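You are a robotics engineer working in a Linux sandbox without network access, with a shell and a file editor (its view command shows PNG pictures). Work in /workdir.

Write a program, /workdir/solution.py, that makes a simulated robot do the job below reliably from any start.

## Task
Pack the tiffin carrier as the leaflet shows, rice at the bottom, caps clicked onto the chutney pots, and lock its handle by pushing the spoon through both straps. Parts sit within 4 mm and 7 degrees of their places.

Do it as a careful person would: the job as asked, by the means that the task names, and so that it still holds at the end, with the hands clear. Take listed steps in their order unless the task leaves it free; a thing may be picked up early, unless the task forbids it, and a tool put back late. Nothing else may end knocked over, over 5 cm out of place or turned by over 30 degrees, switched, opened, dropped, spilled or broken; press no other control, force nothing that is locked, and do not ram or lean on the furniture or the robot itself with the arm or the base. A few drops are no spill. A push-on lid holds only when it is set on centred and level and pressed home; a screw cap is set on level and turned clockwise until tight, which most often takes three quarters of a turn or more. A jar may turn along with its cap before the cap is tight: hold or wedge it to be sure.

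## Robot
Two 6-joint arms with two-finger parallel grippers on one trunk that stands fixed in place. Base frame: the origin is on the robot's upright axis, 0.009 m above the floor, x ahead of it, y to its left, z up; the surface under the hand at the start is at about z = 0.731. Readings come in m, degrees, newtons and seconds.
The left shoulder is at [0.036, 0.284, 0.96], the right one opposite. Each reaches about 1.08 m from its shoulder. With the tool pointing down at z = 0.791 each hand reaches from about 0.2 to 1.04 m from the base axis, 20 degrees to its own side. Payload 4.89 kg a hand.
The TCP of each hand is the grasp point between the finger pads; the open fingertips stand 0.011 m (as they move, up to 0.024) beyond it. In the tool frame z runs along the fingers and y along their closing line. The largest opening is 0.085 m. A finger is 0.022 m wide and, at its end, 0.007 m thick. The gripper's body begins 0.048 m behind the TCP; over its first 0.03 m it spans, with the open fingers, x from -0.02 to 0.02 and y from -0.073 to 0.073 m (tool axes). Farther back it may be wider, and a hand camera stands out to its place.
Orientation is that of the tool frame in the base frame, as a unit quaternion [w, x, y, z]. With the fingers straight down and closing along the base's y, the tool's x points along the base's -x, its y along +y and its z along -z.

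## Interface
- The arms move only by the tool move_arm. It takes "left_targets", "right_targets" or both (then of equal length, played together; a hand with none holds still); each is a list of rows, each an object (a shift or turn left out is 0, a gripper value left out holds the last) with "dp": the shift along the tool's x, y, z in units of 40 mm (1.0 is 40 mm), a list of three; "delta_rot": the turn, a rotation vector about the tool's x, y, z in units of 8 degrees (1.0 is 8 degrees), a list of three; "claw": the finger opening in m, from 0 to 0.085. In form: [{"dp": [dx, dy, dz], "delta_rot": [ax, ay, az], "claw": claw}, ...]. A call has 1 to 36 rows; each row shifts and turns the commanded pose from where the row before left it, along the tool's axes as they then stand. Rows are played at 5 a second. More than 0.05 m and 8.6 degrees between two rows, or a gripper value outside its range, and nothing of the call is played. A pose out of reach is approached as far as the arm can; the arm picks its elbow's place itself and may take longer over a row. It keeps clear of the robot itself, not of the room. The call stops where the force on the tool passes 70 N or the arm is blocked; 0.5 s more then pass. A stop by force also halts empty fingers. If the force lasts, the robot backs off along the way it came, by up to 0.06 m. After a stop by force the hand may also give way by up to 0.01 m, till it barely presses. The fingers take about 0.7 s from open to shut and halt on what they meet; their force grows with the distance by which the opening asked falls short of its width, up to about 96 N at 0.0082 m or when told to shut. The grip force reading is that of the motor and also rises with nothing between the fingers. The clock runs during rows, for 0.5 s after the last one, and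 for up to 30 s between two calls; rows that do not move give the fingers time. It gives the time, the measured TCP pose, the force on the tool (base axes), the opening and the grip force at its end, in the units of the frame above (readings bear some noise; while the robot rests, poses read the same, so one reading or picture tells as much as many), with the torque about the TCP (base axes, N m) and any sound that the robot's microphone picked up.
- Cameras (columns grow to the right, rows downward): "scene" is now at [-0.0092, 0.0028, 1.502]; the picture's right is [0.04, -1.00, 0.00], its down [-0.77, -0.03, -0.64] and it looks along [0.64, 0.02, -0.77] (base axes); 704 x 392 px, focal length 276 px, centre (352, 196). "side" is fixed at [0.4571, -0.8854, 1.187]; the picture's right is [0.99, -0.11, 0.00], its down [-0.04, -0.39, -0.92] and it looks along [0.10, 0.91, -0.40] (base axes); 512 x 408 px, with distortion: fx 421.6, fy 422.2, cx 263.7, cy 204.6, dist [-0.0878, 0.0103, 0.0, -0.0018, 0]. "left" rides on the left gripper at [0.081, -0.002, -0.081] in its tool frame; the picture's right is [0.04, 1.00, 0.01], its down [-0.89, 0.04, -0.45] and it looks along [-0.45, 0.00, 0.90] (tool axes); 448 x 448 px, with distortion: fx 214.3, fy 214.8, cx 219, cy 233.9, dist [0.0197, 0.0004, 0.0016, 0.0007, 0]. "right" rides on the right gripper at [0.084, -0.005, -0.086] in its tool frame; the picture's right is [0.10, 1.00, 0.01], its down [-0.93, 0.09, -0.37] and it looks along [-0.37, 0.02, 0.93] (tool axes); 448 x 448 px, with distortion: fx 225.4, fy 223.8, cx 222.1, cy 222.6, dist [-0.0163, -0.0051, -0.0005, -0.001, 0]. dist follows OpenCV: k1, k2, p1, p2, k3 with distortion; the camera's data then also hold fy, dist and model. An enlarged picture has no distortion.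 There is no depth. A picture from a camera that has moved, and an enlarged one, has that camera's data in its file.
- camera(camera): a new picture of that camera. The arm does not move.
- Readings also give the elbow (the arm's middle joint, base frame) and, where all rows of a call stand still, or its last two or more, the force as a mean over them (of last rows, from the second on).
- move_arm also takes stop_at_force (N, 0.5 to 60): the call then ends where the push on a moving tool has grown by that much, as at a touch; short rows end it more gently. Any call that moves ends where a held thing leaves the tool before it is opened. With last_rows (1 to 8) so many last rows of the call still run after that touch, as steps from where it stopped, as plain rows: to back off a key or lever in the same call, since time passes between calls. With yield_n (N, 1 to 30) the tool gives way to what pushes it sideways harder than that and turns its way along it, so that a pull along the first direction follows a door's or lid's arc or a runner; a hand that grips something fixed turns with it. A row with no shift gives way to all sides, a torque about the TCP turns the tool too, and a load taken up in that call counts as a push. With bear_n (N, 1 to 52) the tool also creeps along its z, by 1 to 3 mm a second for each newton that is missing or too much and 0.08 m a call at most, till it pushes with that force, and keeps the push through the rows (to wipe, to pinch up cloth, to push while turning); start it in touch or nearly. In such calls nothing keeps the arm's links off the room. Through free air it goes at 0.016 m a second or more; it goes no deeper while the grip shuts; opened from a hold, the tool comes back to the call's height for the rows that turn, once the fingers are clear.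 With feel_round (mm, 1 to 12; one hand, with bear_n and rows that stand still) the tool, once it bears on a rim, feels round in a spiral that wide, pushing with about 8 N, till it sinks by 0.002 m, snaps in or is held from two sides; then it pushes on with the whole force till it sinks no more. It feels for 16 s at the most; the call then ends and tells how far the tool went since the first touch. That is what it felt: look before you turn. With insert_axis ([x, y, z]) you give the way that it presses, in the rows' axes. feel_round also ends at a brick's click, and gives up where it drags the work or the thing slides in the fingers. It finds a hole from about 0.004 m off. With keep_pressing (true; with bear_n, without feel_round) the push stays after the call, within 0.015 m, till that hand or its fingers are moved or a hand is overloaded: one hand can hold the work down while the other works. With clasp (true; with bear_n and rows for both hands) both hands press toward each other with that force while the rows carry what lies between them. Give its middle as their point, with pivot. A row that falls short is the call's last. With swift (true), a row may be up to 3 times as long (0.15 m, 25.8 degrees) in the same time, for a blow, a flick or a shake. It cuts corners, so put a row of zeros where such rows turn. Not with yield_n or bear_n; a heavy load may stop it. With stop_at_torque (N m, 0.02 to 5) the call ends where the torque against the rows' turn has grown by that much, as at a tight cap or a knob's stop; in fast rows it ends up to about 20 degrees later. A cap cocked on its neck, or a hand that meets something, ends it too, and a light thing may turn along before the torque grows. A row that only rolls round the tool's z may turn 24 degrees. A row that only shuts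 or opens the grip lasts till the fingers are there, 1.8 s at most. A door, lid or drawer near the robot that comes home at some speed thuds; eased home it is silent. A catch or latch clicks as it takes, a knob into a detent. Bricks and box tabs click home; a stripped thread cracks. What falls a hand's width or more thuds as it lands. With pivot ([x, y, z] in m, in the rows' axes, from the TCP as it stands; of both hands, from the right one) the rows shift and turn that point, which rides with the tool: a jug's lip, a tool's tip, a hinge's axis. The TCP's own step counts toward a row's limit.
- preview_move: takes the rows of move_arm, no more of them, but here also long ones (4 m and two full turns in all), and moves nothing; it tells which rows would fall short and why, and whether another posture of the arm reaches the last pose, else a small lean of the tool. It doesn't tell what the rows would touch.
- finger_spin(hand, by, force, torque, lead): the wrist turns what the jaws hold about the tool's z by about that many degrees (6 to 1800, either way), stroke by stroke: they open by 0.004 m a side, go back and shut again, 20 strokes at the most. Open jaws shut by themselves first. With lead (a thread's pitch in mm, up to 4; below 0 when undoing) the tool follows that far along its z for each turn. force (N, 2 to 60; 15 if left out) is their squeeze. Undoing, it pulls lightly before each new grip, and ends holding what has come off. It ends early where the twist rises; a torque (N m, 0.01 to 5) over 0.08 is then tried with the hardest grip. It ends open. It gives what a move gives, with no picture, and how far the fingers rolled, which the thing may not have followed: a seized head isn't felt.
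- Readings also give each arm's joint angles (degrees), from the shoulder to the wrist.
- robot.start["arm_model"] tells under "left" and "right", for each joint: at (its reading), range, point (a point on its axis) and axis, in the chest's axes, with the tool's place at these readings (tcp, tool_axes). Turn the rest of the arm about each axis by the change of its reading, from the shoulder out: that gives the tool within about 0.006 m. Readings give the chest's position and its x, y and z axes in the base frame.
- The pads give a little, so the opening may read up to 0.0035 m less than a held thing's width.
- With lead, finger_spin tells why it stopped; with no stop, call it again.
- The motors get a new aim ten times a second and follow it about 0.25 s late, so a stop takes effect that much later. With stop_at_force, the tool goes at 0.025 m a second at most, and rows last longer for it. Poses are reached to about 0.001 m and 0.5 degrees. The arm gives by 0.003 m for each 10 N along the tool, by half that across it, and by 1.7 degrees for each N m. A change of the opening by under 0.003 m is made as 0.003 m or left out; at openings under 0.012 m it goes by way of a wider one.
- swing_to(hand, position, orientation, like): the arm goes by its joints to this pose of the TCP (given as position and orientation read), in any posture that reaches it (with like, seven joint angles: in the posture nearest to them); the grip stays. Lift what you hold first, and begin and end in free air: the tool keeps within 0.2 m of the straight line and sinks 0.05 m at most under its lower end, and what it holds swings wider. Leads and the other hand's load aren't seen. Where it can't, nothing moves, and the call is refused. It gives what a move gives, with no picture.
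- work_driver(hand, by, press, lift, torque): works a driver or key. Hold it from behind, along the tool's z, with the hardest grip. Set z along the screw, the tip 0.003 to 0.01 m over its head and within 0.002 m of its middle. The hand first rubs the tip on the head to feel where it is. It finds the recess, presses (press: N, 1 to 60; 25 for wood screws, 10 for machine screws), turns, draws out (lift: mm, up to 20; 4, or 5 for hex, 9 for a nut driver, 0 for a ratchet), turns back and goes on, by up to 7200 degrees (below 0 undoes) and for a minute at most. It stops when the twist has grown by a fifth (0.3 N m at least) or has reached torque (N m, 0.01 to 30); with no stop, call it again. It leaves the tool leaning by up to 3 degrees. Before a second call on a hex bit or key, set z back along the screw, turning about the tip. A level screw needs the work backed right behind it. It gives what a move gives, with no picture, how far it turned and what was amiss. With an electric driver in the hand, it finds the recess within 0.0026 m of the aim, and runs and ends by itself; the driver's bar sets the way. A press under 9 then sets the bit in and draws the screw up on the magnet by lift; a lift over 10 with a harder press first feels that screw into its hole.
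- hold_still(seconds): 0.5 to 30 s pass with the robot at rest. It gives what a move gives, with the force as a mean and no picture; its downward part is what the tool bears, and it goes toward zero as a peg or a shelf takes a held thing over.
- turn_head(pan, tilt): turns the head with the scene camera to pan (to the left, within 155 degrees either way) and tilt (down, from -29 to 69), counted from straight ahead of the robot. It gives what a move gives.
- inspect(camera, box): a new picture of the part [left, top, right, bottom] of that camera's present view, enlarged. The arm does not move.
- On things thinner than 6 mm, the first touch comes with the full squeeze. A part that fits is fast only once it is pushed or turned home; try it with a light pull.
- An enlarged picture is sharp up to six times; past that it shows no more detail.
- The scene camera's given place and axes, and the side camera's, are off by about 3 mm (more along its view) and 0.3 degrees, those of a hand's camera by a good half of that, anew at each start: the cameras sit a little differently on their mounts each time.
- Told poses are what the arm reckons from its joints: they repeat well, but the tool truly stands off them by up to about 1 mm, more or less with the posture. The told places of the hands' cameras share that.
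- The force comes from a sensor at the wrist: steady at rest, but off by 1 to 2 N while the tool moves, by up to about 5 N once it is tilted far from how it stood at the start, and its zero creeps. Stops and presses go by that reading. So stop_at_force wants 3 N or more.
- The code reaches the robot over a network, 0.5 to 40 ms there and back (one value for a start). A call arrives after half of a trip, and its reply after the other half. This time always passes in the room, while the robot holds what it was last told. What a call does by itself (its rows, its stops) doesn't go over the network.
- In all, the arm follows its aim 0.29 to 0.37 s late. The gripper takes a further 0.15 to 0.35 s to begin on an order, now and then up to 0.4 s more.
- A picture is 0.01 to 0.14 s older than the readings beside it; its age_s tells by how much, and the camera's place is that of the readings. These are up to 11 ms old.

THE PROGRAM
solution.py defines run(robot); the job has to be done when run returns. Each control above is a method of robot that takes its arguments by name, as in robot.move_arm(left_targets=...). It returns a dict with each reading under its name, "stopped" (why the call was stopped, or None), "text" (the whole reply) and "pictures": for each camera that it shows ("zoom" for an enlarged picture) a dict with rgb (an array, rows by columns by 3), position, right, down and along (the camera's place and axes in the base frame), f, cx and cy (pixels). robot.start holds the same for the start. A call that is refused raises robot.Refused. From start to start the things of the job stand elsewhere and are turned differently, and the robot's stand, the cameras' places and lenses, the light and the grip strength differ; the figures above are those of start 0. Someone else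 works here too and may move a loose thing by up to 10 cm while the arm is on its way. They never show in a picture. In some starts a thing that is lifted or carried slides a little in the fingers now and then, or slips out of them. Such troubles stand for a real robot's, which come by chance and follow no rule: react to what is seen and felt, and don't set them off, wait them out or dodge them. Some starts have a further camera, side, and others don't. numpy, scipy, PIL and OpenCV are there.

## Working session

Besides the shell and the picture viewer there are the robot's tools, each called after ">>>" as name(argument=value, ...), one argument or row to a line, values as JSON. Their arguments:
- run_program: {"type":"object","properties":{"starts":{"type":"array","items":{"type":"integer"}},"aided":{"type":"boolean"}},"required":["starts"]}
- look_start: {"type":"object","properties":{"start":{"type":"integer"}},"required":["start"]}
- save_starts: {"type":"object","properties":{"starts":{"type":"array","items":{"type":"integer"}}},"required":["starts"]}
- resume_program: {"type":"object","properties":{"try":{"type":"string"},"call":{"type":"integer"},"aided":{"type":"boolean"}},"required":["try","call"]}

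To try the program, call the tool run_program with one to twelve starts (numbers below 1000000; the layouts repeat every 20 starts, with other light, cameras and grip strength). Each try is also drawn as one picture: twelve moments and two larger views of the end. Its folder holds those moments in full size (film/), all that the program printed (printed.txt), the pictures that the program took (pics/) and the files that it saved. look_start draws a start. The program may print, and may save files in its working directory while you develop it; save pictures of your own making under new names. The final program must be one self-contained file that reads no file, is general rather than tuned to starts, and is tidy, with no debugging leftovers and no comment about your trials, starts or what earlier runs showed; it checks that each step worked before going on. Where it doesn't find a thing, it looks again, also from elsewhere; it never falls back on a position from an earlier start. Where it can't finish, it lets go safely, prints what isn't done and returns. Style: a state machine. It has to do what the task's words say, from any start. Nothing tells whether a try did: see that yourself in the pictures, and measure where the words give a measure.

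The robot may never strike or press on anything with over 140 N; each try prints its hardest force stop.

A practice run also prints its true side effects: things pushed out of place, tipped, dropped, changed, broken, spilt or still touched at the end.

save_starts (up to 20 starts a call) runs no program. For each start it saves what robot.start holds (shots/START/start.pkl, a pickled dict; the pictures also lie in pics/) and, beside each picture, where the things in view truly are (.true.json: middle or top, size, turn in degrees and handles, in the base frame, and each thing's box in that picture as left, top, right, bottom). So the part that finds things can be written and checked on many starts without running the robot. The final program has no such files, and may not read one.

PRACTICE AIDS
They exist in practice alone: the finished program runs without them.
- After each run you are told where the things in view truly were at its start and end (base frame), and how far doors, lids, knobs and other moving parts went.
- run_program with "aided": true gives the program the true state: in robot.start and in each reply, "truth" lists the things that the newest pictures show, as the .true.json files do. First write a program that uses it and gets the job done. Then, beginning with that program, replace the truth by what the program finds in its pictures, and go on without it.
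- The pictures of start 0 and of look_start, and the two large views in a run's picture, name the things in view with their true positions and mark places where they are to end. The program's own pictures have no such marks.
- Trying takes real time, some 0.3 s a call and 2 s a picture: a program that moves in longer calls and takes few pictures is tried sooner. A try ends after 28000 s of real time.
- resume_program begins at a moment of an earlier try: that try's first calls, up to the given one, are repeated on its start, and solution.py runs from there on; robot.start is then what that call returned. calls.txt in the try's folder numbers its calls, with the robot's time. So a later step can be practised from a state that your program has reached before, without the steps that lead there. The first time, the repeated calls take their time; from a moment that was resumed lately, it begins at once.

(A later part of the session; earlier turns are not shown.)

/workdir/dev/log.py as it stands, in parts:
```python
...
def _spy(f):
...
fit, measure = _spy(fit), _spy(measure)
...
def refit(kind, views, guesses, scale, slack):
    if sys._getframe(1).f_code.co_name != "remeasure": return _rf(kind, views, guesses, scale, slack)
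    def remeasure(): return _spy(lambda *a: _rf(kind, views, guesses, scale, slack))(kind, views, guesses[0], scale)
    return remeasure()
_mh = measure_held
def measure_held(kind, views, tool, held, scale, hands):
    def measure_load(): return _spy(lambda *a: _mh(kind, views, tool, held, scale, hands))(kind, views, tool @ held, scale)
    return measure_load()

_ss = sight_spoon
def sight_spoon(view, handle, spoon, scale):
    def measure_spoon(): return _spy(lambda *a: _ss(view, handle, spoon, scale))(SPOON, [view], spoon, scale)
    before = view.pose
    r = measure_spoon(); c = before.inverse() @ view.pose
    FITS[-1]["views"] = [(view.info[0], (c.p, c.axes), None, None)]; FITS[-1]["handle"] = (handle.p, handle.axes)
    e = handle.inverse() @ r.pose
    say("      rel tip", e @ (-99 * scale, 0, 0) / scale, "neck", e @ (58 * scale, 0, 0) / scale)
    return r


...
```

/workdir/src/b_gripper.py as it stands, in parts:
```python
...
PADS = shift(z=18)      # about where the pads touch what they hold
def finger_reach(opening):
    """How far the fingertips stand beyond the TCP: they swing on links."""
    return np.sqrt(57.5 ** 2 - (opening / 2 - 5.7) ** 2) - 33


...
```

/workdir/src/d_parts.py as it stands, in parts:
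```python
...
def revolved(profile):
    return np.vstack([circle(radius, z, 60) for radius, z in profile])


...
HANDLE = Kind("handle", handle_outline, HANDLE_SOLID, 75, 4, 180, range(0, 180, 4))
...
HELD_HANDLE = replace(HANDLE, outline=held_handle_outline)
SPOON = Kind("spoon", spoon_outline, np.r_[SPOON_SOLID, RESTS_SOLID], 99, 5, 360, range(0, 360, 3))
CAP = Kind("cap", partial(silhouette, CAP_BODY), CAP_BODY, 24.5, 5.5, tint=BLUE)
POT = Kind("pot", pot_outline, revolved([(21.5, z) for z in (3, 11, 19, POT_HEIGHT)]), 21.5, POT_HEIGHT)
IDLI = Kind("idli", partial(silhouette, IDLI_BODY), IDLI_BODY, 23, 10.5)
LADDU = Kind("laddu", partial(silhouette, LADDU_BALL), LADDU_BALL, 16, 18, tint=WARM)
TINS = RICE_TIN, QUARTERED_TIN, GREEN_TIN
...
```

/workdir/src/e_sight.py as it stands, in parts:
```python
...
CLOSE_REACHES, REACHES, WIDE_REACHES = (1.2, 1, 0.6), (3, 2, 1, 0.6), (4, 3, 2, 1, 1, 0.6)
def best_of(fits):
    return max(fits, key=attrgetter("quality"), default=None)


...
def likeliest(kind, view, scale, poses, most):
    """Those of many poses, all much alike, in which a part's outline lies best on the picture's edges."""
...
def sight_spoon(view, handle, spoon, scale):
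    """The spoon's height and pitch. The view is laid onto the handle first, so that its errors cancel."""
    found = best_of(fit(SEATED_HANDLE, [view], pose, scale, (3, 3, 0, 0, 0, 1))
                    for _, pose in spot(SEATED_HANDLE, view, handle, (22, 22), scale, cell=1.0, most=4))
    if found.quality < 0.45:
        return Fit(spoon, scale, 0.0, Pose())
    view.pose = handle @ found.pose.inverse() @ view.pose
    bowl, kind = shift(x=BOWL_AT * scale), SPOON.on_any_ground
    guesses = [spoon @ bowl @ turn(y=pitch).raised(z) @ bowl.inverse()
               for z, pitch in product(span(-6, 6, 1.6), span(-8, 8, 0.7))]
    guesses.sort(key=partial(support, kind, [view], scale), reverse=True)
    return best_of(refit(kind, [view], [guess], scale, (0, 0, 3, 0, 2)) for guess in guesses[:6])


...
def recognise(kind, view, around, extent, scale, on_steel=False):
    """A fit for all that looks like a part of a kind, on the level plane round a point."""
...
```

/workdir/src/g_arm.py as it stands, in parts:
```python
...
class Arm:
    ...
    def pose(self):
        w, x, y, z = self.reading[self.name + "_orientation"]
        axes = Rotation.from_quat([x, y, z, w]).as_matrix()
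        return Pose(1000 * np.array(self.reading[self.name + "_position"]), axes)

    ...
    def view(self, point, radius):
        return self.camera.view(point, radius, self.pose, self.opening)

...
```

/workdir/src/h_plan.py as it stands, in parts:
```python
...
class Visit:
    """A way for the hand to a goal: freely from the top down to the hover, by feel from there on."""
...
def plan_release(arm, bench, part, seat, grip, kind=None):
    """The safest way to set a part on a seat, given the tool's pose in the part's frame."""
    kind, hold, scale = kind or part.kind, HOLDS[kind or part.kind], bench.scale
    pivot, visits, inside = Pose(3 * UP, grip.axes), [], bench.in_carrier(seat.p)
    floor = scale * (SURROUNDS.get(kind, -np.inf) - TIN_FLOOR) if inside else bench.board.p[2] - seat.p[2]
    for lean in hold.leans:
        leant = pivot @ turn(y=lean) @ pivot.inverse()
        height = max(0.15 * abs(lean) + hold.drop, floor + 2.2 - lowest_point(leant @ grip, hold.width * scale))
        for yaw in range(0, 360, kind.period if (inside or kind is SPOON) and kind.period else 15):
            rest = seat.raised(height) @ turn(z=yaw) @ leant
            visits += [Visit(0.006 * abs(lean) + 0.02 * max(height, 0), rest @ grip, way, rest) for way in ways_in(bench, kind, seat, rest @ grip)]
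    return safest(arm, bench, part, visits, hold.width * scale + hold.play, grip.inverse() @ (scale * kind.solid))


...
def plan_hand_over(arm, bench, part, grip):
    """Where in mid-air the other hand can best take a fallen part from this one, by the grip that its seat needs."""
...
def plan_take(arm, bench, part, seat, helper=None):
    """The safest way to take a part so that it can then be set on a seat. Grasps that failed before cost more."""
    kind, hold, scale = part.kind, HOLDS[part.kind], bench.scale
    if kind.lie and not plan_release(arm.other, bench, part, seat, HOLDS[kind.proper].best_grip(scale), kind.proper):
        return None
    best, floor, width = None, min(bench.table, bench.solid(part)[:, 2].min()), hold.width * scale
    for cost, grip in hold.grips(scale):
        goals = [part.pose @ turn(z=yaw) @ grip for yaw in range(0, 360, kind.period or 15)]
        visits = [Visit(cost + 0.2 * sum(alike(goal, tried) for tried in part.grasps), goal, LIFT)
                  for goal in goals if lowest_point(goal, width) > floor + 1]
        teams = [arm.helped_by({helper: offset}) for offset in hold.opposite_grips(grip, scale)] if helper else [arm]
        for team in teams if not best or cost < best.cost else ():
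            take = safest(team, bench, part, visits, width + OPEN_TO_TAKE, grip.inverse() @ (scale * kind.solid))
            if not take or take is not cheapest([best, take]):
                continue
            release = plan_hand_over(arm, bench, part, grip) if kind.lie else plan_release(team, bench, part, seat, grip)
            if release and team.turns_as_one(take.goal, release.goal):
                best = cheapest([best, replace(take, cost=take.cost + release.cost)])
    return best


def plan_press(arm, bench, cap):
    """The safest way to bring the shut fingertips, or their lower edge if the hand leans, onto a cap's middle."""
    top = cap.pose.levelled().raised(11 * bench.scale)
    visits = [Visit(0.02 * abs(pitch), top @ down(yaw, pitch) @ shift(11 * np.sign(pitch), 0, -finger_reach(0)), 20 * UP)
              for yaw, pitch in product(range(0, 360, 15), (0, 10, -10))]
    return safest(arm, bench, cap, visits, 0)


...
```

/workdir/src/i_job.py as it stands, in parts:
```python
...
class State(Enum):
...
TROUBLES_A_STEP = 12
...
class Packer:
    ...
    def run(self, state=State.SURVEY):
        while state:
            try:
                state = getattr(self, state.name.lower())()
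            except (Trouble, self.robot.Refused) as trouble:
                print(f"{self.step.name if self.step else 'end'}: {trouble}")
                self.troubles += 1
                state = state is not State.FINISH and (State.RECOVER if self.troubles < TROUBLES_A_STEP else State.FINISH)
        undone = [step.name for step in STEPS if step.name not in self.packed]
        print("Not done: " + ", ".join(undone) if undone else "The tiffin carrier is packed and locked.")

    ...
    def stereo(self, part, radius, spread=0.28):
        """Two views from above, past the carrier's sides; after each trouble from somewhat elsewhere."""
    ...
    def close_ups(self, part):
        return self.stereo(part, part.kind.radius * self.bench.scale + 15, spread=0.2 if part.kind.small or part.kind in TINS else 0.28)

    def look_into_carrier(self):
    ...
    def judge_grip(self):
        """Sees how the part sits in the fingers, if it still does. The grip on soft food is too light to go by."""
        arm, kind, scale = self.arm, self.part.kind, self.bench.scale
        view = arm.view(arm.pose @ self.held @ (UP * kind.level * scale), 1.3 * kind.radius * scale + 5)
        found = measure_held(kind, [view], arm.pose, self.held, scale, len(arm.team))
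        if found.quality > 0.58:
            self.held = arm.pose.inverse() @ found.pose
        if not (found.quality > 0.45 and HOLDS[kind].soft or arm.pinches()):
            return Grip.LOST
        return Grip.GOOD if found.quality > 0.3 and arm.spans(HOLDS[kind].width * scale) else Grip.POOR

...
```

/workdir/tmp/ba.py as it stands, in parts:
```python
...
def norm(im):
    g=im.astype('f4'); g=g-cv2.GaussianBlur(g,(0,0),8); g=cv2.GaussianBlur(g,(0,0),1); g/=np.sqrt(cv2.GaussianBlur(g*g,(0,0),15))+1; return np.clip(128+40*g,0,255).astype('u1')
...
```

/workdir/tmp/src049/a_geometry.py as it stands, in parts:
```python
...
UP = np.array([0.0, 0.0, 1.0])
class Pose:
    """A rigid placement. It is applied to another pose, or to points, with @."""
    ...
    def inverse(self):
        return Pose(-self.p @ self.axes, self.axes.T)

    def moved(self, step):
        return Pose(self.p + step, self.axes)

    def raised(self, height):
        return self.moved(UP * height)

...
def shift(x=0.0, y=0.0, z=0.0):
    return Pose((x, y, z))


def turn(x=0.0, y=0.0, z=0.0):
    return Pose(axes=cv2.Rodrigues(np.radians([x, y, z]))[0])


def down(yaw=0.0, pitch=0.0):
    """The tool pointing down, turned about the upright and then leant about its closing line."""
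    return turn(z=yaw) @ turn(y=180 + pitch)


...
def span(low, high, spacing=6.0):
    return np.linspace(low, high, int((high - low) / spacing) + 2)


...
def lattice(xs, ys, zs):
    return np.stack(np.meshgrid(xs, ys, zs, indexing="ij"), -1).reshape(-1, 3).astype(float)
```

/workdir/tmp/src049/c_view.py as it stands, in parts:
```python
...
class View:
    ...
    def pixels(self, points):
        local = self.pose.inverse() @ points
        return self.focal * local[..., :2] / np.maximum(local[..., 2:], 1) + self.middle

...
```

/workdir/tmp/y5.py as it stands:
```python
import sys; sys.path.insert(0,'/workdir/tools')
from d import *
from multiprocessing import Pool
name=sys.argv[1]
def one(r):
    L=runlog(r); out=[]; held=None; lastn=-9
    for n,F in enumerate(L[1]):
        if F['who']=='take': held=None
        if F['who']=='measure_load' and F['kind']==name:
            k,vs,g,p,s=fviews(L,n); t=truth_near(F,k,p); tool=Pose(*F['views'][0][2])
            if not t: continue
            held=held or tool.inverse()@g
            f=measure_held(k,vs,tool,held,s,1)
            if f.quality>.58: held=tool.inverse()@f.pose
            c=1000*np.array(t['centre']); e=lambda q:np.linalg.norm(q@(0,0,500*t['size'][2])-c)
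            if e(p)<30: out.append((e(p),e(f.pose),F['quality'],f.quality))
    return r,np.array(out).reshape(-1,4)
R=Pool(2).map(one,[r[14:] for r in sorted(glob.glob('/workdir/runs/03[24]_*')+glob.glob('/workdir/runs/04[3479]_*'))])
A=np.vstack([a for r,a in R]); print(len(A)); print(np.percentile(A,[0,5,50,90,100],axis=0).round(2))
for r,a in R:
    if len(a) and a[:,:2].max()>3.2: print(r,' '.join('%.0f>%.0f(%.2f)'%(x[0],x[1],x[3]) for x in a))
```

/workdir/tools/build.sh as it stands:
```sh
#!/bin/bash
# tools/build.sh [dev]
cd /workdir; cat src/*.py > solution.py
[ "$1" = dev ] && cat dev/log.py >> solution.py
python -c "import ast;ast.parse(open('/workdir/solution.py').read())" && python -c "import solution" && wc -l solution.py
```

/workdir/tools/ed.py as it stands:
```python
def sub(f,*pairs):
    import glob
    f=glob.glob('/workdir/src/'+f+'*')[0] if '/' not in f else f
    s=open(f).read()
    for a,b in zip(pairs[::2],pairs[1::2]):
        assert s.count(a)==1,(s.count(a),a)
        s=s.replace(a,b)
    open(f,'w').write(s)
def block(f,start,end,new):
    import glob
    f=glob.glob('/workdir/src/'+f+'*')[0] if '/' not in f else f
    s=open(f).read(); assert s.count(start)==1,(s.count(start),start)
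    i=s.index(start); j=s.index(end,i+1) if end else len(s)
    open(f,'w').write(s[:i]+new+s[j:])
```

```bash
cd /workdir && cat > tmp/p.py <<'E'
import sys; sys.path.insert(0,'tools')
from ed import *
sub('e_','''    return best_of(refit(kind, [view], [guess], scale, (0, 0, 3, 0, 2)) for guess in guesses[:6])
''','''    return refit(kind, [view], [spoon] + guesses[:6], scale, (0, 0, 3, 0, 2))
''')
E
python tmp/p.py; python tmp/z3.py; grep -h "check cap" runs/03[24]_*/trace.txt runs/049_*/trace.txt | sed -E 's/.* d \[([^]]*)\].*tilt ([0-9.]+) .*/\1 \2/' | python -c "
import sys,numpy as np
A=np.array([list(map(float,l.split())) for l in sys.stdin]); print(len(A)); print(np.percentile(np.c_[np.hypot(A[:,0],A[:,1]),A[:,2:]],[0,5,50,90,97,100],axis=0).round(1))"
```

```text
[[-1.7  -1.7  -1.45  0.45  0.39]
 [-1.02 -1.04 -0.62  0.51  0.48]
 [ 0.34  0.39  0.33  0.67  0.64]
 [ 2.48  2.57  1.99  0.79  0.76]
 [ 7.13  7.34  3.1   0.83  0.78]]
[1.27 1.24 0.81 0.09 0.09]
032_start45 -1.7 -1.7 -0.3 q0.66 | -1.3 -1.4 0.8 q0.61 | 0.3 2.3 1.6 q0.40
032_start46 -1.0 -1.0 1.2 q0.77 | -0.2 -0.3 2.7 q0.63 | -1.0 0.4 2.5 q0.49
032_start63 1.0 1.0 0.7 q0.62 | 1.1 1.1 1.0 q0.58 | 2.3 1.3 0.3 q0.46
034_start68 7.1 4.0 1.9 q0.39 | 3.6 3.5 1.0 q0.50 | 5.6 7.3 1.3 q0.47
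034_start83 2.5 2.5 1.6 q0.75 | 1.8 1.8 1.9 q0.75 | 2.6 2.6 3.1 q0.73
049_start142 0.2 0.2 2.3 q0.61 | 0.2 0.2 2.0 q0.57 | 0.7 1.0 2.7 q0.53
049_start143 1.7 1.7 0.1 q0.66 | 2.9 2.9 1.2 q0.64 | 2.3 2.8 1.2 q0.52
70
[[ 0.1 -1.9  0. ]
 [ 0.3 -0.1  0. ]
 [ 0.8 -0.   0. ]
 [ 1.6  0.2  0. ]
 [ 2.3  2.4  0. ]
 [ 2.6  5.2  0. ]]
```

```bash
cd /workdir && cat src/a_geometry.py src/b_gripper.py src/c_view.py; sed -n 60,130p src/f_bench.py
```

```text
"""Packs the tiffin carrier as its leaflet shows and locks the handle with the spoon.

Lengths are in millimetres and angles in degrees, in the robot's base frame. A part's own frame has its origin in
the middle of its foot, z up, and x along its straps, lugs or length. Sizes are nominal: the cameras measure the
one factor by which the set at hand differs from them.
"""
from copy import copy
from dataclasses import dataclass, field, replace
from enum import Enum, auto
from functools import lru_cache, partial
from itertools import cycle, product
from operator import attrgetter

import cv2
import numpy as np
from scipy.spatial.transform import Rotation


class Trouble(Exception):
    """A step did not go as it should."""


# ---------------------------------------------------------------------------------------------------- geometry

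UP = np.array([0.0, 0.0, 1.0])


class Pose:
    """A rigid placement. It is applied to another pose, or to points, with @."""

    def __init__(self, p=(0, 0, 0), axes=np.eye(3)):
        self.p = np.array(p, float)
        self.axes = np.array(axes, float)

    def __matmul__(self, other):
        if isinstance(other, Pose):
            return Pose(self.p + self.axes @ other.p, self.axes @ other.axes)
        return np.asarray(other) @ self.axes.T + self.p

    def inverse(self):
        return Pose(-self.p @ self.axes, self.axes.T)

    def moved(self, step):
        return Pose(self.p + step, self.axes)

    def raised(self, height):
        return self.moved(UP * height)

    def scaled(self, factor):
        return Pose(factor * self.p, self.axes)

    def levelled(self):
        return Pose(self.p, turn(z=self.yaw).axes)

    @property
    def yaw(self):
        """The turn about the upright that remains once the tilt is taken out."""
        a = self.axes
        return np.degrees(np.arctan2(a[1, 0] - a[0, 1], a[0, 0] + a[1, 1]))

    @property
    def tilt(self):
        return np.degrees(np.arccos(np.clip(self.axes[2, 2], -1, 1)))

    @property
    def rotation(self):
        return Rotation.from_matrix(self.axes).as_rotvec(degrees=True)


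def shift(x=0.0, y=0.0, z=0.0):
    return Pose((x, y, z))


def turn(x=0.0, y=0.0, z=0.0):
    return Pose(axes=cv2.Rodrigues(np.radians([x, y, z]))[0])


def down(yaw=0.0, pitch=0.0):
    """The tool pointing down, turned about the upright and then leant about its closing line."""
    return turn(z=yaw) @ turn(y=180 + pitch)


def unit(vectors):
    return vectors / (np.linalg.norm(vectors, axis=-1, keepdims=True) + 1e-12)


def wrap(angle, period=360):
    return (angle + period / 2) % period - period / 2


def apart(a, b):
    """The distance of two points as seen from above."""
    return np.linalg.norm((np.asarray(a) - b)[..., :2], axis=-1)


def span(low, high, spacing=6.0):
    return np.linspace(low, high, int((high - low) / spacing) + 2)


def circle(radius, z, count):
    angles = np.linspace(0, 2 * np.pi, count, endpoint=False)
    return np.c_[radius * np.cos(angles), radius * np.sin(angles), np.full(count, z)]


def lattice(xs, ys, zs):
    return np.stack(np.meshgrid(xs, ys, zs, indexing="ij"), -1).reshape(-1, 3).astype(float)


# ----------------------------------------------------------------------------------------------------- gripper

WIDE_OPEN = 85.0
PADS = shift(z=18)      # about where the pads touch what they hold


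def finger_reach(opening):
    """How far the fingertips stand beyond the TCP: they swing on links."""
    return np.sqrt(57.5 ** 2 - (opening / 2 - 5.7) ** 2) - 33


@lru_cache(8)
def gripper_boxes(opening):
    """The hand as boxes in the tool frame, indexed by box, axis and (low, high)."""
    y, z = opening / 2, finger_reach(opening)
    finger = [(-11, 11, y, y + 7.5, z - 38, z),
              (-7.5, 7.5, y + 7.5, y + 12, z - 38, z - 6),
              (-7.5, 7.5, y + 7.5, y + 14, z - 38, z - 9),
              (-13, 13, y + 1, y + 16, z - 60, z - 38),
              (-7.5, 7.5, y + 14, y + 33, z - 60, z - 42),
              (-18, 18, min(y + 2, 10), y + 12, -88, z - 60),
              (-6, 6, y + 12, y / 2 + 54, -58, z - 60),
              (-6, 6, 20, 71, -86, -55)]
    mirrored = [(x0, x1, -y1, -y0, z0, z1) for x0, x1, y0, y1, z0, z1 in finger]
    body = [(-13, 13, -43, 43, -110, -50), (-55, -30, -17, 17, -123, -81),
            (-38, 38, -22, 22, -240, -99), (-22, 22, -38, 38, -240, -99), (-31, 31, -31, 31, -240, -99)]
    camera = [(62, 104, -19, 19, -120, -79), (35, 75, -8, 8, -128, -101)]
    return np.array(finger + mirrored + body + camera, np.float32).reshape(-1, 3, 2)


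def gripper_points(opening):
    return np.vstack([lattice(*(span(low, high, 12) for low, high in box)) for box in gripper_boxes(opening)])


def lowest_point(tool, opening):
    return tool.p[2] + (gripper_boxes(opening) * tool.axes[2][:, None]).min(axis=2).sum(axis=1).min()


def clearances(obstacles, tool, opening):
    """The hand's distance from each set of points, as far as 20, leaving out what lies well below it."""
    boxes, floor = gripper_boxes(opening), lowest_point(tool, opening) - 1.5
    distances = np.full(len(obstacles), 20.0)
    for index, points in enumerate(obstacles):
        local = tool.inverse() @ points[points[:, 2] > floor]
        local = local[np.all(np.abs(local - (25, 0, -105)) < (100, 95, 155), axis=1), None].astype(np.float32)
        gaps = np.maximum(np.maximum(boxes[:, :, 0] - local, local - boxes[:, :, 1]), 0)
        distances[index] = np.sqrt(np.einsum("ijk,ijk->ij", gaps, gaps).min(initial=400))
    return distances


# ---------------------------------------------------------------------------------------------------- pictures

def camera_pose(picture):
    axes = np.array([picture["right"], picture["down"], picture["along"]]).T
    return Pose(1000 * np.array(picture["position"]), Rotation.from_matrix(axes).as_matrix())


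class View:
    """An undistorted picture, where it was taken from, and the hand that may hide some of it."""

    def __init__(self, picture, correction, tool=None, opening=None):
        self.rgb = picture["rgb"]
        self.tones = cv2.GaussianBlur(16 * np.sqrt(self.rgb.astype(np.float32) + 8), (0, 0), 0.8)
        self.pose = camera_pose(picture) @ correction
        self.focal = picture["f"]
        self.middle = np.array([picture["cx"], picture["cy"]]) - 0.5
        self.hidden = np.zeros(self.rgb.shape[:2], np.uint8)
        for box in gripper_boxes(opening)[:17] if tool else ():
            corners = self.pixels(tool @ lattice(*(box + (-1, 1))))
            cv2.fillConvexPoly(self.hidden, cv2.convexHull(np.clip(corners, -3e4, 3e4).astype(np.int32)), 1)

    def pixels(self, points):
        local = self.pose.inverse() @ points
        return self.focal * local[..., :2] / np.maximum(local[..., 2:], 1) + self.middle

    def sample(self, image, points):
        """The image's values at a two-dimensional array of points."""
        where = self.pixels(points).astype(np.float32)
        return cv2.remap(image, where, None, cv2.INTER_LINEAR, borderMode=cv2.BORDER_REPLICATE)

    def pixel_size(self, point):
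        return max((self.pose.inverse() @ point)[2], 30) / self.focal

    def shows(self, points):
        """Which points lie in the picture and not behind the fingers."""
        where = self.pixels(points)
        inside = np.all((where > 3) & (where < np.array(self.rgb.shape[1::-1]) - 4), axis=-1)
        where = (where * inside[..., None]).astype(int)
        return inside & (self.hidden[where[..., 1], where[..., 0]] == 0)


class Camera:
    """Takes enlarged pictures of a place. It rides on a hand or stands still."""

    def __init__(self, robot, name, carrier=Pose()):
        self.robot, self.name = robot, name
        self.lens = robot.camera(camera=name)["pictures"][name]
        self.mount = carrier.inverse() @ camera_pose(self.lens)
        self.correction = Pose()

    def view(self, point, radius, tool=None, opening=None):
        x, y, depth = ((tool or Pose()) @ self.mount @ self.correction).inverse() @ point
        size = np.array(self.lens["rgb"].shape[1::-1])
        half = size * np.clip(self.lens["f"] * radius / depth / size.min(), 1 / 12, 1 / 2)
        middle = self.lens["f"] * np.array([x, y]) / depth + (self.lens["cx"], self.lens["cy"])
        middle = np.clip(middle, half, size - half)
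        box = [int(round(edge)) for edge in np.r_[middle - half, middle + half]]
        return View(self.robot.inspect(camera=self.name, box=box)["pictures"]["zoom"], self.correction, tool, opening)

    def contents(self, tin):
        return [part for part in self.parts if tin.kind in TINS and part.kind.small
                and apart(part.pose.p, tin.pose.p) < TIN_RADIUS and 0 < part.pose.p[2] - tin.pose.p[2] < TIN_PITCH]

    def vacant(self, point, part):
        """Whether a part can be at a point: not under the table, and not in the place of what looks like it."""
        likes = [other for other in self.parts if other is not part
                 and (other.kind.proper is part.kind.proper or (part.kind, other.kind) == (IDLI, LID))]
        return point[2] > self.table - 6 and all(apart(other.pose.p, point) > part.kind.radius for other in likes)

    def covered(self, view, point, parts):
        """Whether a view shows a point within the outline of one of the parts."""
        pixel = tuple(map(float, view.pixels(point)))
        outlines = (part.kind.plain.seen(part.pose, self.scale, view.pose.p) for part in parts)
        hulls = [self.solid(part) if part.kind is LEAFLET else outline.points[outline.sense > 0]
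                 for part, outline in zip(parts, outlines)]
        return any(cv2.pointPolygonTest(cv2.convexHull(np.float32(view.pixels(hull))), pixel, False) > 0 for hull in hulls)

    def notice(self, sights):
        """Takes in what is new in some (view, middle, extent), and forgets the places that parts have left."""
        larger = []
        for kind, (count, _, _) in SIGNS.items():
            fixed = [part for part in self.parts if not part.loose]
            count -= sum(part.kind is kind for part in fixed)
            if count == 0 or kind is LEAFLET or kind.lie:
                continue
            finds = [find for view, around, extent in sights for find in recognise(kind, view, around, extent, self.scale)
                     if np.all(np.abs(self.board.inverse() @ find.pose.p) < (570, 340, 100))
                     and not self.covered(view, find.pose.p + UP * kind.level, fixed + larger)]
            seen = []
            for find in sorted(finds, key=lambda find: -find.quality):
                known = [part for part in self.loose(kind) if apart(part.pose.p, find.pose.p) < 24]
                if not known and len(seen) < count:
                    known = [Part(kind, find.pose)]
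                    self.parts += known
                seen += [part for part in known if part not in seen]
            gone = [part for part in self.loose(kind) if part not in seen and (len(seen) == count or any(
                np.all(np.abs(part.pose.p - around)[:2] < extent) for _, around, extent in sights))]
            for part in gone[:max(len(self.loose(kind)) - count, 0)]:
                self.parts.remove(part)
            larger += self.loose(kind)

    def notice_stray(self, kind, sight):
        """Takes in a missing part even where it lies within the outline of another."""
        for find in recognise(kind, *sight, self.scale, on_steel=kind in (HANDLE, SPOON)):
            part = Part(kind, find.pose)
            if not self.loose(kind.proper) and self.vacant(part.pose.p, part):
                self.parts.append(part)

    def free_spots(self, part):
        """Some places on the board with room round them, the best first. The spoon goes back on its rests."""
        spots = self.board @ (self.scale * lattice(span(-300, 300, 15), span(-20, 150, 15), 0))
        others = np.vstack([self.solid(other)[::3] for other in self.parts if other is not part])
        room = np.array([apart(others, spot).min() for spot in spots]) - part.kind.radius * self.scale
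        merits = np.minimum(room, 50) + 0.1 * apart(spots, self.board.p) - 0.12 * np.abs(self.aside(spots))
        chosen = []
        for index in np.argsort(-merits):
            if room[index] >= min(room.max(), 5) and all(apart(spots[index], spot) > 70 for spot in chosen):
                chosen.append(spots[index])
        rests = [self.rests] if part.kind.proper is SPOON and self.rests else []
        return rests + [Pose(spot, self.board.axes) for spot in chosen[:4]]
```

```bash
cd /workdir && cat src/d_parts.py; awk 'length>120 {print FILENAME": "FNR": "length}' src/*.py
```

```text
# ------------------------------------------------------------------------------------------------------- parts

TIN_RADIUS, TIN_HEIGHT, TIN_WALL, TIN_FLOOR, TIN_PITCH = 63.6, 47.0, 1.25, 4.5, 43.0
FRAME_FLOOR, STRAP_AT, STRAP_TOP, SLOT_SILL, HANDLE_SEAT = 3.3, 67.6, 172.6, 155.3, 150.0
BOARD_HEIGHT, DIVIDER_TOP, LINER_TOP, POT_HEIGHT, LID_HEIGHT, BOWL_AT = 11.3, 14.0, 12.5, 27.0, 18.0, 78.0


@dataclass
class Outline:
    """Edge points with their tangents.

    Seen from the eye, the part's own colour lies left of an outer edge (sense 1), right of an inner edge (-1), and
    on either side of an edge of sense 0.
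    """
    points: np.ndarray
    tangents: np.ndarray
    sense: np.ndarray

    def __add__(self, other):
        return Outline(np.r_[self.points, other.points], np.r_[self.tangents, other.tangents],
                       np.r_[self.sense, other.sense])

    def __getitem__(self, which):
        return Outline(self.points[which], self.tangents[which], self.sense[which])

    def placed(self, pose, scale=1.0):
        return Outline(pose @ (scale * self.points), self.tangents @ pose.axes.T, self.sense)

    def both_ends(self):
        return self + self.placed(turn(z=180))

    def inner(self):
        return Outline(self.points, self.tangents, -self.sense)

    def either_side(self):
        return Outline(self.points, self.tangents, 0 * self.sense)


def trace(corners, spacing=2.0, closed=False):
    corners = np.array(corners, float)
    if closed:
        corners = np.r_[corners, corners[:1]]
    sides = np.diff(corners, axis=0)
    marks = np.r_[0, np.cumsum(np.linalg.norm(sides, axis=1))]
    count = int(marks[-1] / spacing) + 1
    along = (np.arange(count) + 0.5) * marks[-1] / count
    side = np.searchsorted(marks, along) - 1
    tangents = unit(sides[side])
    return Outline(corners[side] + tangents * (along - marks[side])[:, None], tangents, np.ones(count))


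def flat(corners, z, spacing=2.0, closed=False):
    return trace([(x, y, z) for x, y in corners], spacing, closed)


def ring(radius, z, spacing=2.0):
    return trace(circle(radius, z, 180), spacing, closed=True)


def silhouette(points, eye, spacing=1.5):
    """The outline of the convex solid that the points span."""
    toward = unit(eye - points.mean(axis=0))
    right = unit(np.cross((0, 1, 0), toward))
    seen = (points - eye) @ np.c_[right, np.cross(toward, right)] / ((eye - points) @ toward)[:, None]
    return trace(points[cv2.convexHull(np.float32(1000 * seen), returnPoints=False)[:, 0]], spacing, closed=True)


def sighted(points, eye, z):
    """Where the lines of sight to some points pass a height."""
    rays = eye - points
    return points[:, :2] + rays[:, :2] * (z - points[:, 2:]) / rays[:, 2:]


def revolved(profile):
    return np.vstack([circle(radius, z, 60) for radius, z in profile])


def rim(radius, wall, z, spacing):
    return ring(radius, z, spacing) + ring(radius - wall, z, spacing).inner()


TIN_RIM = rim(TIN_RADIUS, TIN_WALL, TIN_HEIGHT, 3.5)
LUG_TOP = flat([(65.5, -1.45), (74.3, -1.45), (74.3, 1.45), (65.5, 1.45)], 0, 1.2)
LUG_BODY = lattice((62, 74.3), (-1.45, 1.45), (-9.8, 0))
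LUG_PLACES = [turn(z=yaw) @ shift(0, y, TIN_HEIGHT - 9.8) for yaw, y in product((0, 180), (-10.8, 10.8))]


def tin_outline(eye):
    outline = TIN_RIM
    for place in LUG_PLACES:
        sides = silhouette(LUG_BODY, place.inverse() @ eye).either_side()
        lug = (LUG_TOP + sides[(sides.points[:, 2] < -0.5) & (sides.points[:, 0] > 65)]).placed(place)
        outline += lug[apart(sighted(lug.points, eye, TIN_HEIGHT), 0) > TIN_RADIUS + 1]
    return outline


def strap_outline(eye, lowest, spacing):
    faces = STRAP_AT + np.array([-1.4, 1.4])
    corners = np.r_[lattice(faces, (-8.25, 8.25), (lowest, STRAP_TOP - 7.8)), lattice(faces, (-3.5, 3.5), STRAP_TOP)]
    strap = silhouette(corners, eye, spacing).either_side()
    return strap[strap.points[:, 2] > lowest + 1]


def straps_outline(eye, lowest=SLOT_SILL - 6, spacing=0.8):
    half_turn = turn(z=180)
    return strap_outline(eye, lowest, spacing) + strap_outline(half_turn @ eye, lowest, spacing).placed(half_turn)


def frame_outline(eye):
    floor = ring(61.6, FRAME_FLOOR, 3)
    chock = flat([(64, -9.5), (72, -9.5), (72, 9.5), (64, 9.5)], 5.7)
    chocks = (chock.placed(turn(z=45)) + chock.placed(turn(z=-45))).both_ends()
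    return floor[np.abs(floor.points[:, 1]) > 10] + chocks + straps_outline(eye, FRAME_FLOOR, 4)


def leaflet_outline(eye):
    return trace([(40, 209, 50), (0, 209, -8), (0, -209, -8), (40, -209, 50)], 4)


IDLI_BODY = revolved([(14, 0), (19.6, 2.8), (22.1, 6), (22.95, 11.7), (22.4, 13.8), (20.4, 16.1), (16.3, 18.7), (9, 21)])
CAP_BODY = revolved([(24.4, 0), (24.4, 9.8), (23.4, 11)])
LADDU_BALL = revolved([(14.4, 11.8), (15.2, 15), (14.8, 18.5), (11.55, 26.5), (7.4, 30.5), (3, 31.8)])


def pot_outline(eye):
    return rim(21.6, 1.0, POT_HEIGHT, 1.5)


def lid_outline(eye):
    return ring(64, 5.5, 3) + ring(23, LID_HEIGHT).either_side()


def handle_outline(eye):
    """The plate and its slots, as far as the grip above them doesn't hide them."""
    end = flat([(20, -12.25), (73.6, -12.25), (73.6, 12.25), (20, 12.25)], 4.0)
    slot = flat([(65.35, -9), (69.85, -9), (69.85, 9), (65.35, 9)], 4.0, 1.2, closed=True).inner()
    plate = (end + slot).both_ends()
    return plate[np.any(np.abs(sighted(plate.points, eye, 48)) > (33, 9.5), axis=1)]


GRIP_BAR = np.vstack([lattice((-x, x), (-y, y), (48.4 - z, 48.4 + z))
                      for x, y, z in ((31, 5, 4), (29, 7.8, 4), (29, 5, 6.8))])


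def held_handle_outline(eye):
    return handle_outline(eye).either_side() + silhouette(GRIP_BAR, eye, 1.2).either_side()


def lower_edge(eye, ends, half_width, z):
    """The lower edge of a bar's side, if the eye is far enough to that side to make it out."""
    edge = flat([(x, np.copysign(half_width, eye[1])) for x in ends], z, 3).either_side()
    return edge if abs(eye[1]) > 0.6 * eye[2] else edge[:0]


def seated_handle_outline(eye):
    tips = straps_outline(eye + HANDLE_SEAT * UP, HANDLE_SEAT + 4).placed(shift(z=-HANDLE_SEAT))
    return handle_outline(eye).either_side() + tips + lower_edge(eye, (-73.6, 73.6), 12.25, 0)


def toppled_handle_outline(eye):
    """The plate's edge and the wires that are uppermost when the handle lies on its side."""
    outline = flat([(-74, -2.4), (74, -2.4), (74, 2.4), (-74, 2.4)], 24.5, 3, closed=True)
    for side in (1, -1):
        wire = np.array([(46.2 * side, 4, 21), (43.5 * side, 26.5, 21), (35.5 * side, 40.5, 20)])
        outline += trace(wire + (1.6, 0, 0), 1.2) + trace(wire[::-1] - (1.6, 0, 0), 1.2)
    return outline


def bowl_outline(inset):
    return trace(circle(1, 5.1, 60) * (20.7 - inset, 14.4 - inset, 1) + (BOWL_AT, 0, 0), 1.2, closed=True)


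def spoon_outline(eye):
    stem = flat([(55, 4.25), (-92, 4.25)], 5.3, 3) + flat([(-92, -4.25), (55, -4.25)], 5.3, 3)
    tip = trace([(-92, 4.25, 5.3), (-99, 2, 4.6), (-99, -2, 4.6), (-92, -4.25, 5.3)], 0.4)
    bowl = bowl_outline(0)
    return stem + tip + bowl[bowl.points[:, 0] > 58] + lower_edge(eye, (-90, 55), 4.25, 3)


def disc(radius, z):
    points = lattice(span(-radius, radius), span(-radius, radius), z)
    return np.r_[points[apart(points, 0) < radius], ring(radius, z, 4).points]


def tin_solid(filling):
    rings = [(TIN_RADIUS - TIN_WALL / 2, z) for z in span(5, TIN_HEIGHT, 10)]
    return np.vstack([disc(60, filling)] + [ring(radius, z, 4).points for radius, z in rings] +
                     [lattice((-74, -69, 69, 74), (-12, 12), (28, 37))])


FRAME_SOLID = np.r_[disc(72, 5.7), lattice((-69, -66.2, 66.2, 69), span(-8.25, 8.25), span(0, STRAP_TOP))]
LEAFLET_SOLID = turn(y=-56).moved((-10, 0, -10)) @ lattice(span(0, 320, 10), span(-218, 218, 10), 0)
HANDLE_SOLID = np.vstack([lattice(span(-x, x), (-y, y), z)
                          for x, y, z in ((73.6, 12.3, 5), (46, 12, 18), (39, 10, 32), (31, 8, 44), (31, 8, 55))])
SPOON_SOLID = spoon_outline(UP).points
RESTS_SOLID = lattice((-79, -73, 31, 37), span(-15, 15), 2)
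BOARD_SOLID = lattice(span(-375, 375), span(-95, 224), 0)

PALE, WARM, BLUE = np.array([0.25, 0.3, 0.45]), np.array([0.6, 0.1, -0.7]), np.array([-0.6, 0.0, 0.6])


@dataclass(eq=False)
class Kind:
    """What the parts of one sort have in common."""
    name: str
    outline: callable           # its edges as seen from a point
    solid: np.ndarray           # points on its surface, for keeping clear of it
    radius: float
    level: float                # the height of its outline
    period: int = 0             # the turn after which it looks the same, 0 if it is round
    yaws: range = range(1)      # the turns to try when spotting it
    tint: np.ndarray = field(default_factory=lambda: PALE)
    lie: Pose = None            # of a fallen part: its own frame in that of the outline

    def seen(self, pose, scale, eye):
        return self.outline(pose.inverse() @ eye / scale).placed(pose, scale)

    def fallen(self, lie, **changes):
        return replace(self, solid=lie @ self.solid, lie=lie, **changes)

    @property
    def proper(self):
        """The kind as it is meant to stand."""
        return {kind.name: kind for kind in (CAP, LID, HANDLE, SPOON)}.get(self.name, self)

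    @property
    def small(self):
        return self.radius < 30

    @property
    def plain(self):
        """The kind without the details that are too small to spot it by."""
        return ANY_TIN if self in TINS else self

    @property
    def light_or_dark(self):
        return replace(self, outline=lambda eye: self.outline(eye).either_side())

    @property
    def on_any_ground(self):
        """The kind as it is sought in front of steel or paper, where a pale part may be the darker one."""
        return self.light_or_dark if self.proper in (IDLI, LID, HANDLE, SPOON) else self


LEAFLET = Kind("leaflet", leaflet_outline, LEAFLET_SOLID, 209, 0, 360, range(-24, 25, 2))
FRAME = Kind("frame", frame_outline, FRAME_SOLID, 72, FRAME_FLOOR, 180, range(60, 121, 3))
STRAPS = Kind("straps", straps_outline, FRAME_SOLID, 72, SLOT_SILL, 180)
ANY_TIN = Kind("tin", lambda eye: TIN_RIM, TIN_RIM.points, 74, TIN_HEIGHT)
RICE_TIN = Kind("rice tin", tin_outline, tin_solid(32.6), 74, TIN_HEIGHT, 180)
QUARTERED_TIN = Kind("quartered tin", tin_outline, tin_solid(DIVIDER_TOP), 74, TIN_HEIGHT, 180)
GREEN_TIN = Kind("green tin", tin_outline, tin_solid(LINER_TOP), 74, TIN_HEIGHT, 180)
LID = Kind("lid", lid_outline, np.r_[disc(64, 6.5), disc(40, 9.5), disc(23, LID_HEIGHT)], 64, 5.5)
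HANDLE = Kind("handle", handle_outline, HANDLE_SOLID, 75, 4, 180, range(0, 180, 4))
SEATED_HANDLE = Kind("seated handle", seated_handle_outline, HANDLE_SOLID, 75, 4, 180, range(0, 180, 4))
HELD_HANDLE = replace(HANDLE, outline=held_handle_outline)
SPOON = Kind("spoon", spoon_outline, np.r_[SPOON_SOLID, RESTS_SOLID], 99, 5, 360, range(0, 360, 3))
CAP = Kind("cap", partial(silhouette, CAP_BODY), CAP_BODY, 24.5, 5.5, tint=BLUE)
POT = Kind("pot", pot_outline, revolved([(21.5, z) for z in (3, 11, 19, POT_HEIGHT)]), 21.5, POT_HEIGHT)
IDLI = Kind("idli", partial(silhouette, IDLI_BODY), IDLI_BODY, 23, 10.5)
LADDU = Kind("laddu", partial(silhouette, LADDU_BALL), LADDU_BALL, 16, 18, tint=WARM)
TINS = RICE_TIN, QUARTERED_TIN, GREEN_TIN
TIERS = *TINS, LID

UPTURNED_CAP = CAP.fallen(turn(x=180).raised(11))
UPTURNED_HANDLE = HANDLE.fallen(turn(x=180).raised(4))
TOPPLED_HANDLE = HANDLE.fallen(turn(x=-92).moved((0, -1.6, 12.4)), outline=toppled_handle_outline, level=22,
                               period=360, yaws=range(0, 360, 3))
FLAT_SPOON = replace(SPOON, solid=SPOON_SOLID).fallen(Pose())
UPTURNED_SPOON = FLAT_SPOON.fallen(turn(x=180).raised(9))
CAP_HOLLOW = replace(CAP, outline=lambda eye: ring(22.5, 11).inner(), tint=PALE)
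SPOON_HOLLOW = replace(SPOON, outline=lambda eye: bowl_outline(1.6).inner())
src/d_parts.py: 122: 121
src/f_bench.py: 77: 123
src/f_bench.py: 87: 122
src/h_plan.py: 190: 147
src/h_plan.py: 251: 121
src/h_plan.py: 260: 121
src/i_job.py: 63: 122
src/i_job.py: 434: 136
```

```bash
cd /workdir && cat > tmp/p.py <<'E'
import sys; sys.path.insert(0,'tools')
from ed import *
sub('d_','''IDLI_BODY = revolved([(14, 0), (19.6, 2.8), (22.1, 6), (22.95, 11.7), (22.4, 13.8), (20.4, 16.1), (16.3, 18.7), (9, 21)])
''','''IDLI_BODY = revolved([(14, 0), (19.6, 2.8), (22.1, 6), (22.95, 11.7), (22.4, 13.8), (20.4, 16.1), (16.3, 18.7),
                      (9, 21)])
''')
sub('f_','''        return any(cv2.pointPolygonTest(cv2.convexHull(np.float32(view.pixels(hull))), pixel, False) > 0 for hull in hulls)
''','''        return any(cv2.pointPolygonTest(cv2.convexHull(np.float32(view.pixels(hull))), pixel, False) > 0
                   for hull in hulls)
''','''for view, around, extent in sights for find in recognise(kind, view, around, extent, self.scale)''','''for sight in sights for find in recognise(kind, *sight, self.scale)''')
sub('h_','''        for yaw in range(0, 360, kind.period if (inside''','''        cost = 0.006 * abs(lean) + 0.02 * max(height, 0)
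        for yaw in range(0, 360, kind.period if (inside''','''Visit(0.006 * abs(lean) + 0.02 * max(height, 0), rest''','''Visit(cost, rest''',
'''            release = plan_hand_over(arm, bench, part, grip) if kind.lie else plan_release(team, bench, part, seat, grip)
''','''            release = (plan_hand_over(arm, bench, part, grip) if kind.lie
                       else plan_release(team, bench, part, seat, grip))
''',
'''    visits = [Visit(0.02 * abs(pitch), top @ down(yaw, pitch) @ shift(11 * np.sign(pitch), 0, -finger_reach(0)), 20 * UP)
              for yaw, pitch in product(range(0, 360, 15), (0, 10, -10))]
''','''    tips = {pitch: shift(11 * np.sign(pitch), 0, -finger_reach(0)) for pitch in (0, 10, -10)}
    visits = [Visit(0.02 * abs(pitch), top @ down(yaw, pitch) @ tips[pitch], 20 * UP)
              for yaw, pitch in product(range(0, 360, 15), tips)]
''')
sub('i_','''                state = state is not State.FINISH and (State.RECOVER if self.troubles < TROUBLES_A_STEP else State.FINISH)
''','''                if state is State.FINISH:
                    break
                state = State.RECOVER if self.troubles < TROUBLES_A_STEP else State.FINISH
''','''        return self.stereo(part, part.kind.radius * self.bench.scale + 15, spread=0.2 if part.kind.small or part.kind in TINS else 0.28)
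''','''        spread = 0.2 if part.kind in TINS else 0.28     # a tin's wall would hide what lies in it
        return self.stereo(part, part.kind.radius * self.bench.scale + 15, spread)
''','''measure_held(kind, [view], arm.pose''','''measure_held(kind, view, arm.pose''')
block('e_','def measure_held(','def sight_spoon(','''def slid_poses(kind, view, tool, held, scale):
    """Poses into which a part may have slid or turned between the pads."""
    guess, pads = tool @ held, tool @ PADS
    if kind in TINS:
        return [tool @ held.raised(z) @ turn(z=yaw) for z, yaw in product((0, 5), (0, 3, -3, 6, -6, 9, -9))][1:]
    if kind is HANDLE:      # its slots and ends are easily taken for one another, so it takes a fine search
        turned = [pads @ turn(y=angle) @ pads.inverse() @ guess for angle in span(-15, 15, 1.2)]
        slides = lattice(span(-6, 6, 1.2), 0, span(-16, 6, 2)) @ guess.axes.T
        return likeliest(HELD_HANDLE, view, scale, [guess] + [pose.moved(by) for pose in turned for by in slides], 8)
    slides = [shift(x=5), shift(x=-5), shift(z=5), shift(z=-5)]
    slides += [turn(y=angle) for angle in (6, -6, 14, -14) if kind not in (IDLI, LADDU)]
    return [pads @ slide @ pads.inverse() @ guess for slide in slides]


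def measure_held(kind, view, tool, held, scale, hands):
    """The pose of a part in the fingers. A fit has to be the better the further it lies from the last one."""
    guess, sought, doubt = tool @ held, kind.on_any_ground, 0.12
    axes, slack = guess.axes, (1, 1, 0.1 if kind.proper is SPOON else 1, 1.5, 1.5, 2 * bool(kind.period))
    if kind is HANDLE:
        sought, doubt = HELD_HANDLE, 0.02
    elif kind in TINS:      # a tin slides along its wall, and sags only if one hand holds it
        sought, doubt = kind.light_or_dark, 0.03
        axes, slack = tool.axes, (1, 0.1 * hands ** 2, 2, 1.5 if hands == 1 else 0.2, 1.5, 2)
    elif kind.small:        # one view tells little about its distance
        axes, slack = view.pose.axes, (1.5, 1.5, 0.25, 1.5 * (kind in (POT, CAP)))
    fits, merits, starts = [], [], [guess] + slid_poses(kind, view, tool, held, scale)
    for start, reaches in [(guess, CLOSE_REACHES)] + [(start, WIDE_REACHES) for start in starts]:
        found = fit(sought, [view], start, scale, slack, reaches, Pose(tool @ PADS.p, axes))
        fits.append(found)
        merits.append(found.quality - doubt * (np.linalg.norm(found.pose.p - start.p) / 4 + (start is not guess)))
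    return fits[np.argmax(merits)]


''')
sub('/workdir/dev/log.py','''def measure_held(kind, views, tool, held, scale, hands):
    def measure_load(): return _spy(lambda *a: _mh(kind, views, tool, held, scale, hands))(kind, views, tool @ held, scale)''','''def measure_held(kind, view, tool, held, scale, hands):
    def measure_load(): return _spy(lambda *a: _mh(kind, view, tool, held, scale, hands))(kind, [view], tool @ held, scale)''')
sub('/workdir/tmp/y5.py','measure_held(k,vs,','measure_held(k,vs[0],')
E
python tmp/p.py; grep -n "close_ups" src/*.py; awk 'length>120 {print FILENAME": "FNR": "length}' src/*.py; python tmp/y5.py handle; python tmp/y5.py "green tin"; bash tools/build.sh dev
```

```text
src/i_job.py:307:        views = self.look_into_carrier() if part.kind.small else self.close_ups(part)
src/i_job.py:435:    def close_ups(self, part):
src/i_job.py:442:        views = self.close_ups(tin)
160
[[ 0.08  0.09  0.55  0.74]
 [ 0.51  0.5   0.73  0.81]
 [ 1.57  1.42  0.9   0.89]
 [ 8.83  2.62  0.93  0.92]
 [15.    4.27  0.97  0.93]]
032_start63 2>2(0.90) 4>2(0.93) 3>2(0.89)
034_start68 2>2(0.92) 3>3(0.92) 2>2(0.91) 2>2(0.76) 3>2(0.92) 3>3(0.91) 2>2(0.78) 2>2(0.92) 8>2(0.91) 9>2(0.91) 2>2(0.92) 3>3(0.93) 2>2(0.92) 2>2(0.74) 2>2(0.91) 2>2(0.92) 2>2(0.80) 2>2(0.91) 2>2(0.91) 2>2(0.92) 1>2(0.79) 3>3(0.91) 2>2(0.92) 1>2(0.78) 3>2(0.92) 9>2(0.92) 9>2(0.91) 9>2(0.90) 10>2(0.91) 9>2(0.91)
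044_start102 1>1(0.91) 2>2(0.91) 9>1(0.88) 9>1(0.89) 9>1(0.91) 8>1(0.87)
047_start108 4>1(0.87) 4>1(0.91) 5>1(0.90)
049_start142 3>3(0.87) 10>3(0.89) 15>3(0.82) 15>2(0.78) 15>3(0.76) 14>4(0.87) 14>4(0.84) 14>3(0.83) 14>3(0.85) 14>3(0.86) 12>3(0.86) 2>3(0.89) 3>3(0.87) 3>3(0.84)
049_start146 3>3(0.85) 3>3(0.87) 3>3(0.86)
142
[[0.18 0.14 0.49 0.52]
 [0.35 0.4  0.54 0.64]
 [1.07 0.86 0.75 0.78]
 [2.1  1.93 0.84 0.84]
 [3.18 6.7  0.9  0.88]]
032_start62 1>1(0.74) 1>3(0.63) 2>3(0.56) 2>7(0.52) 2>5(0.54) 2>6(0.58)
2253 solution.py
```

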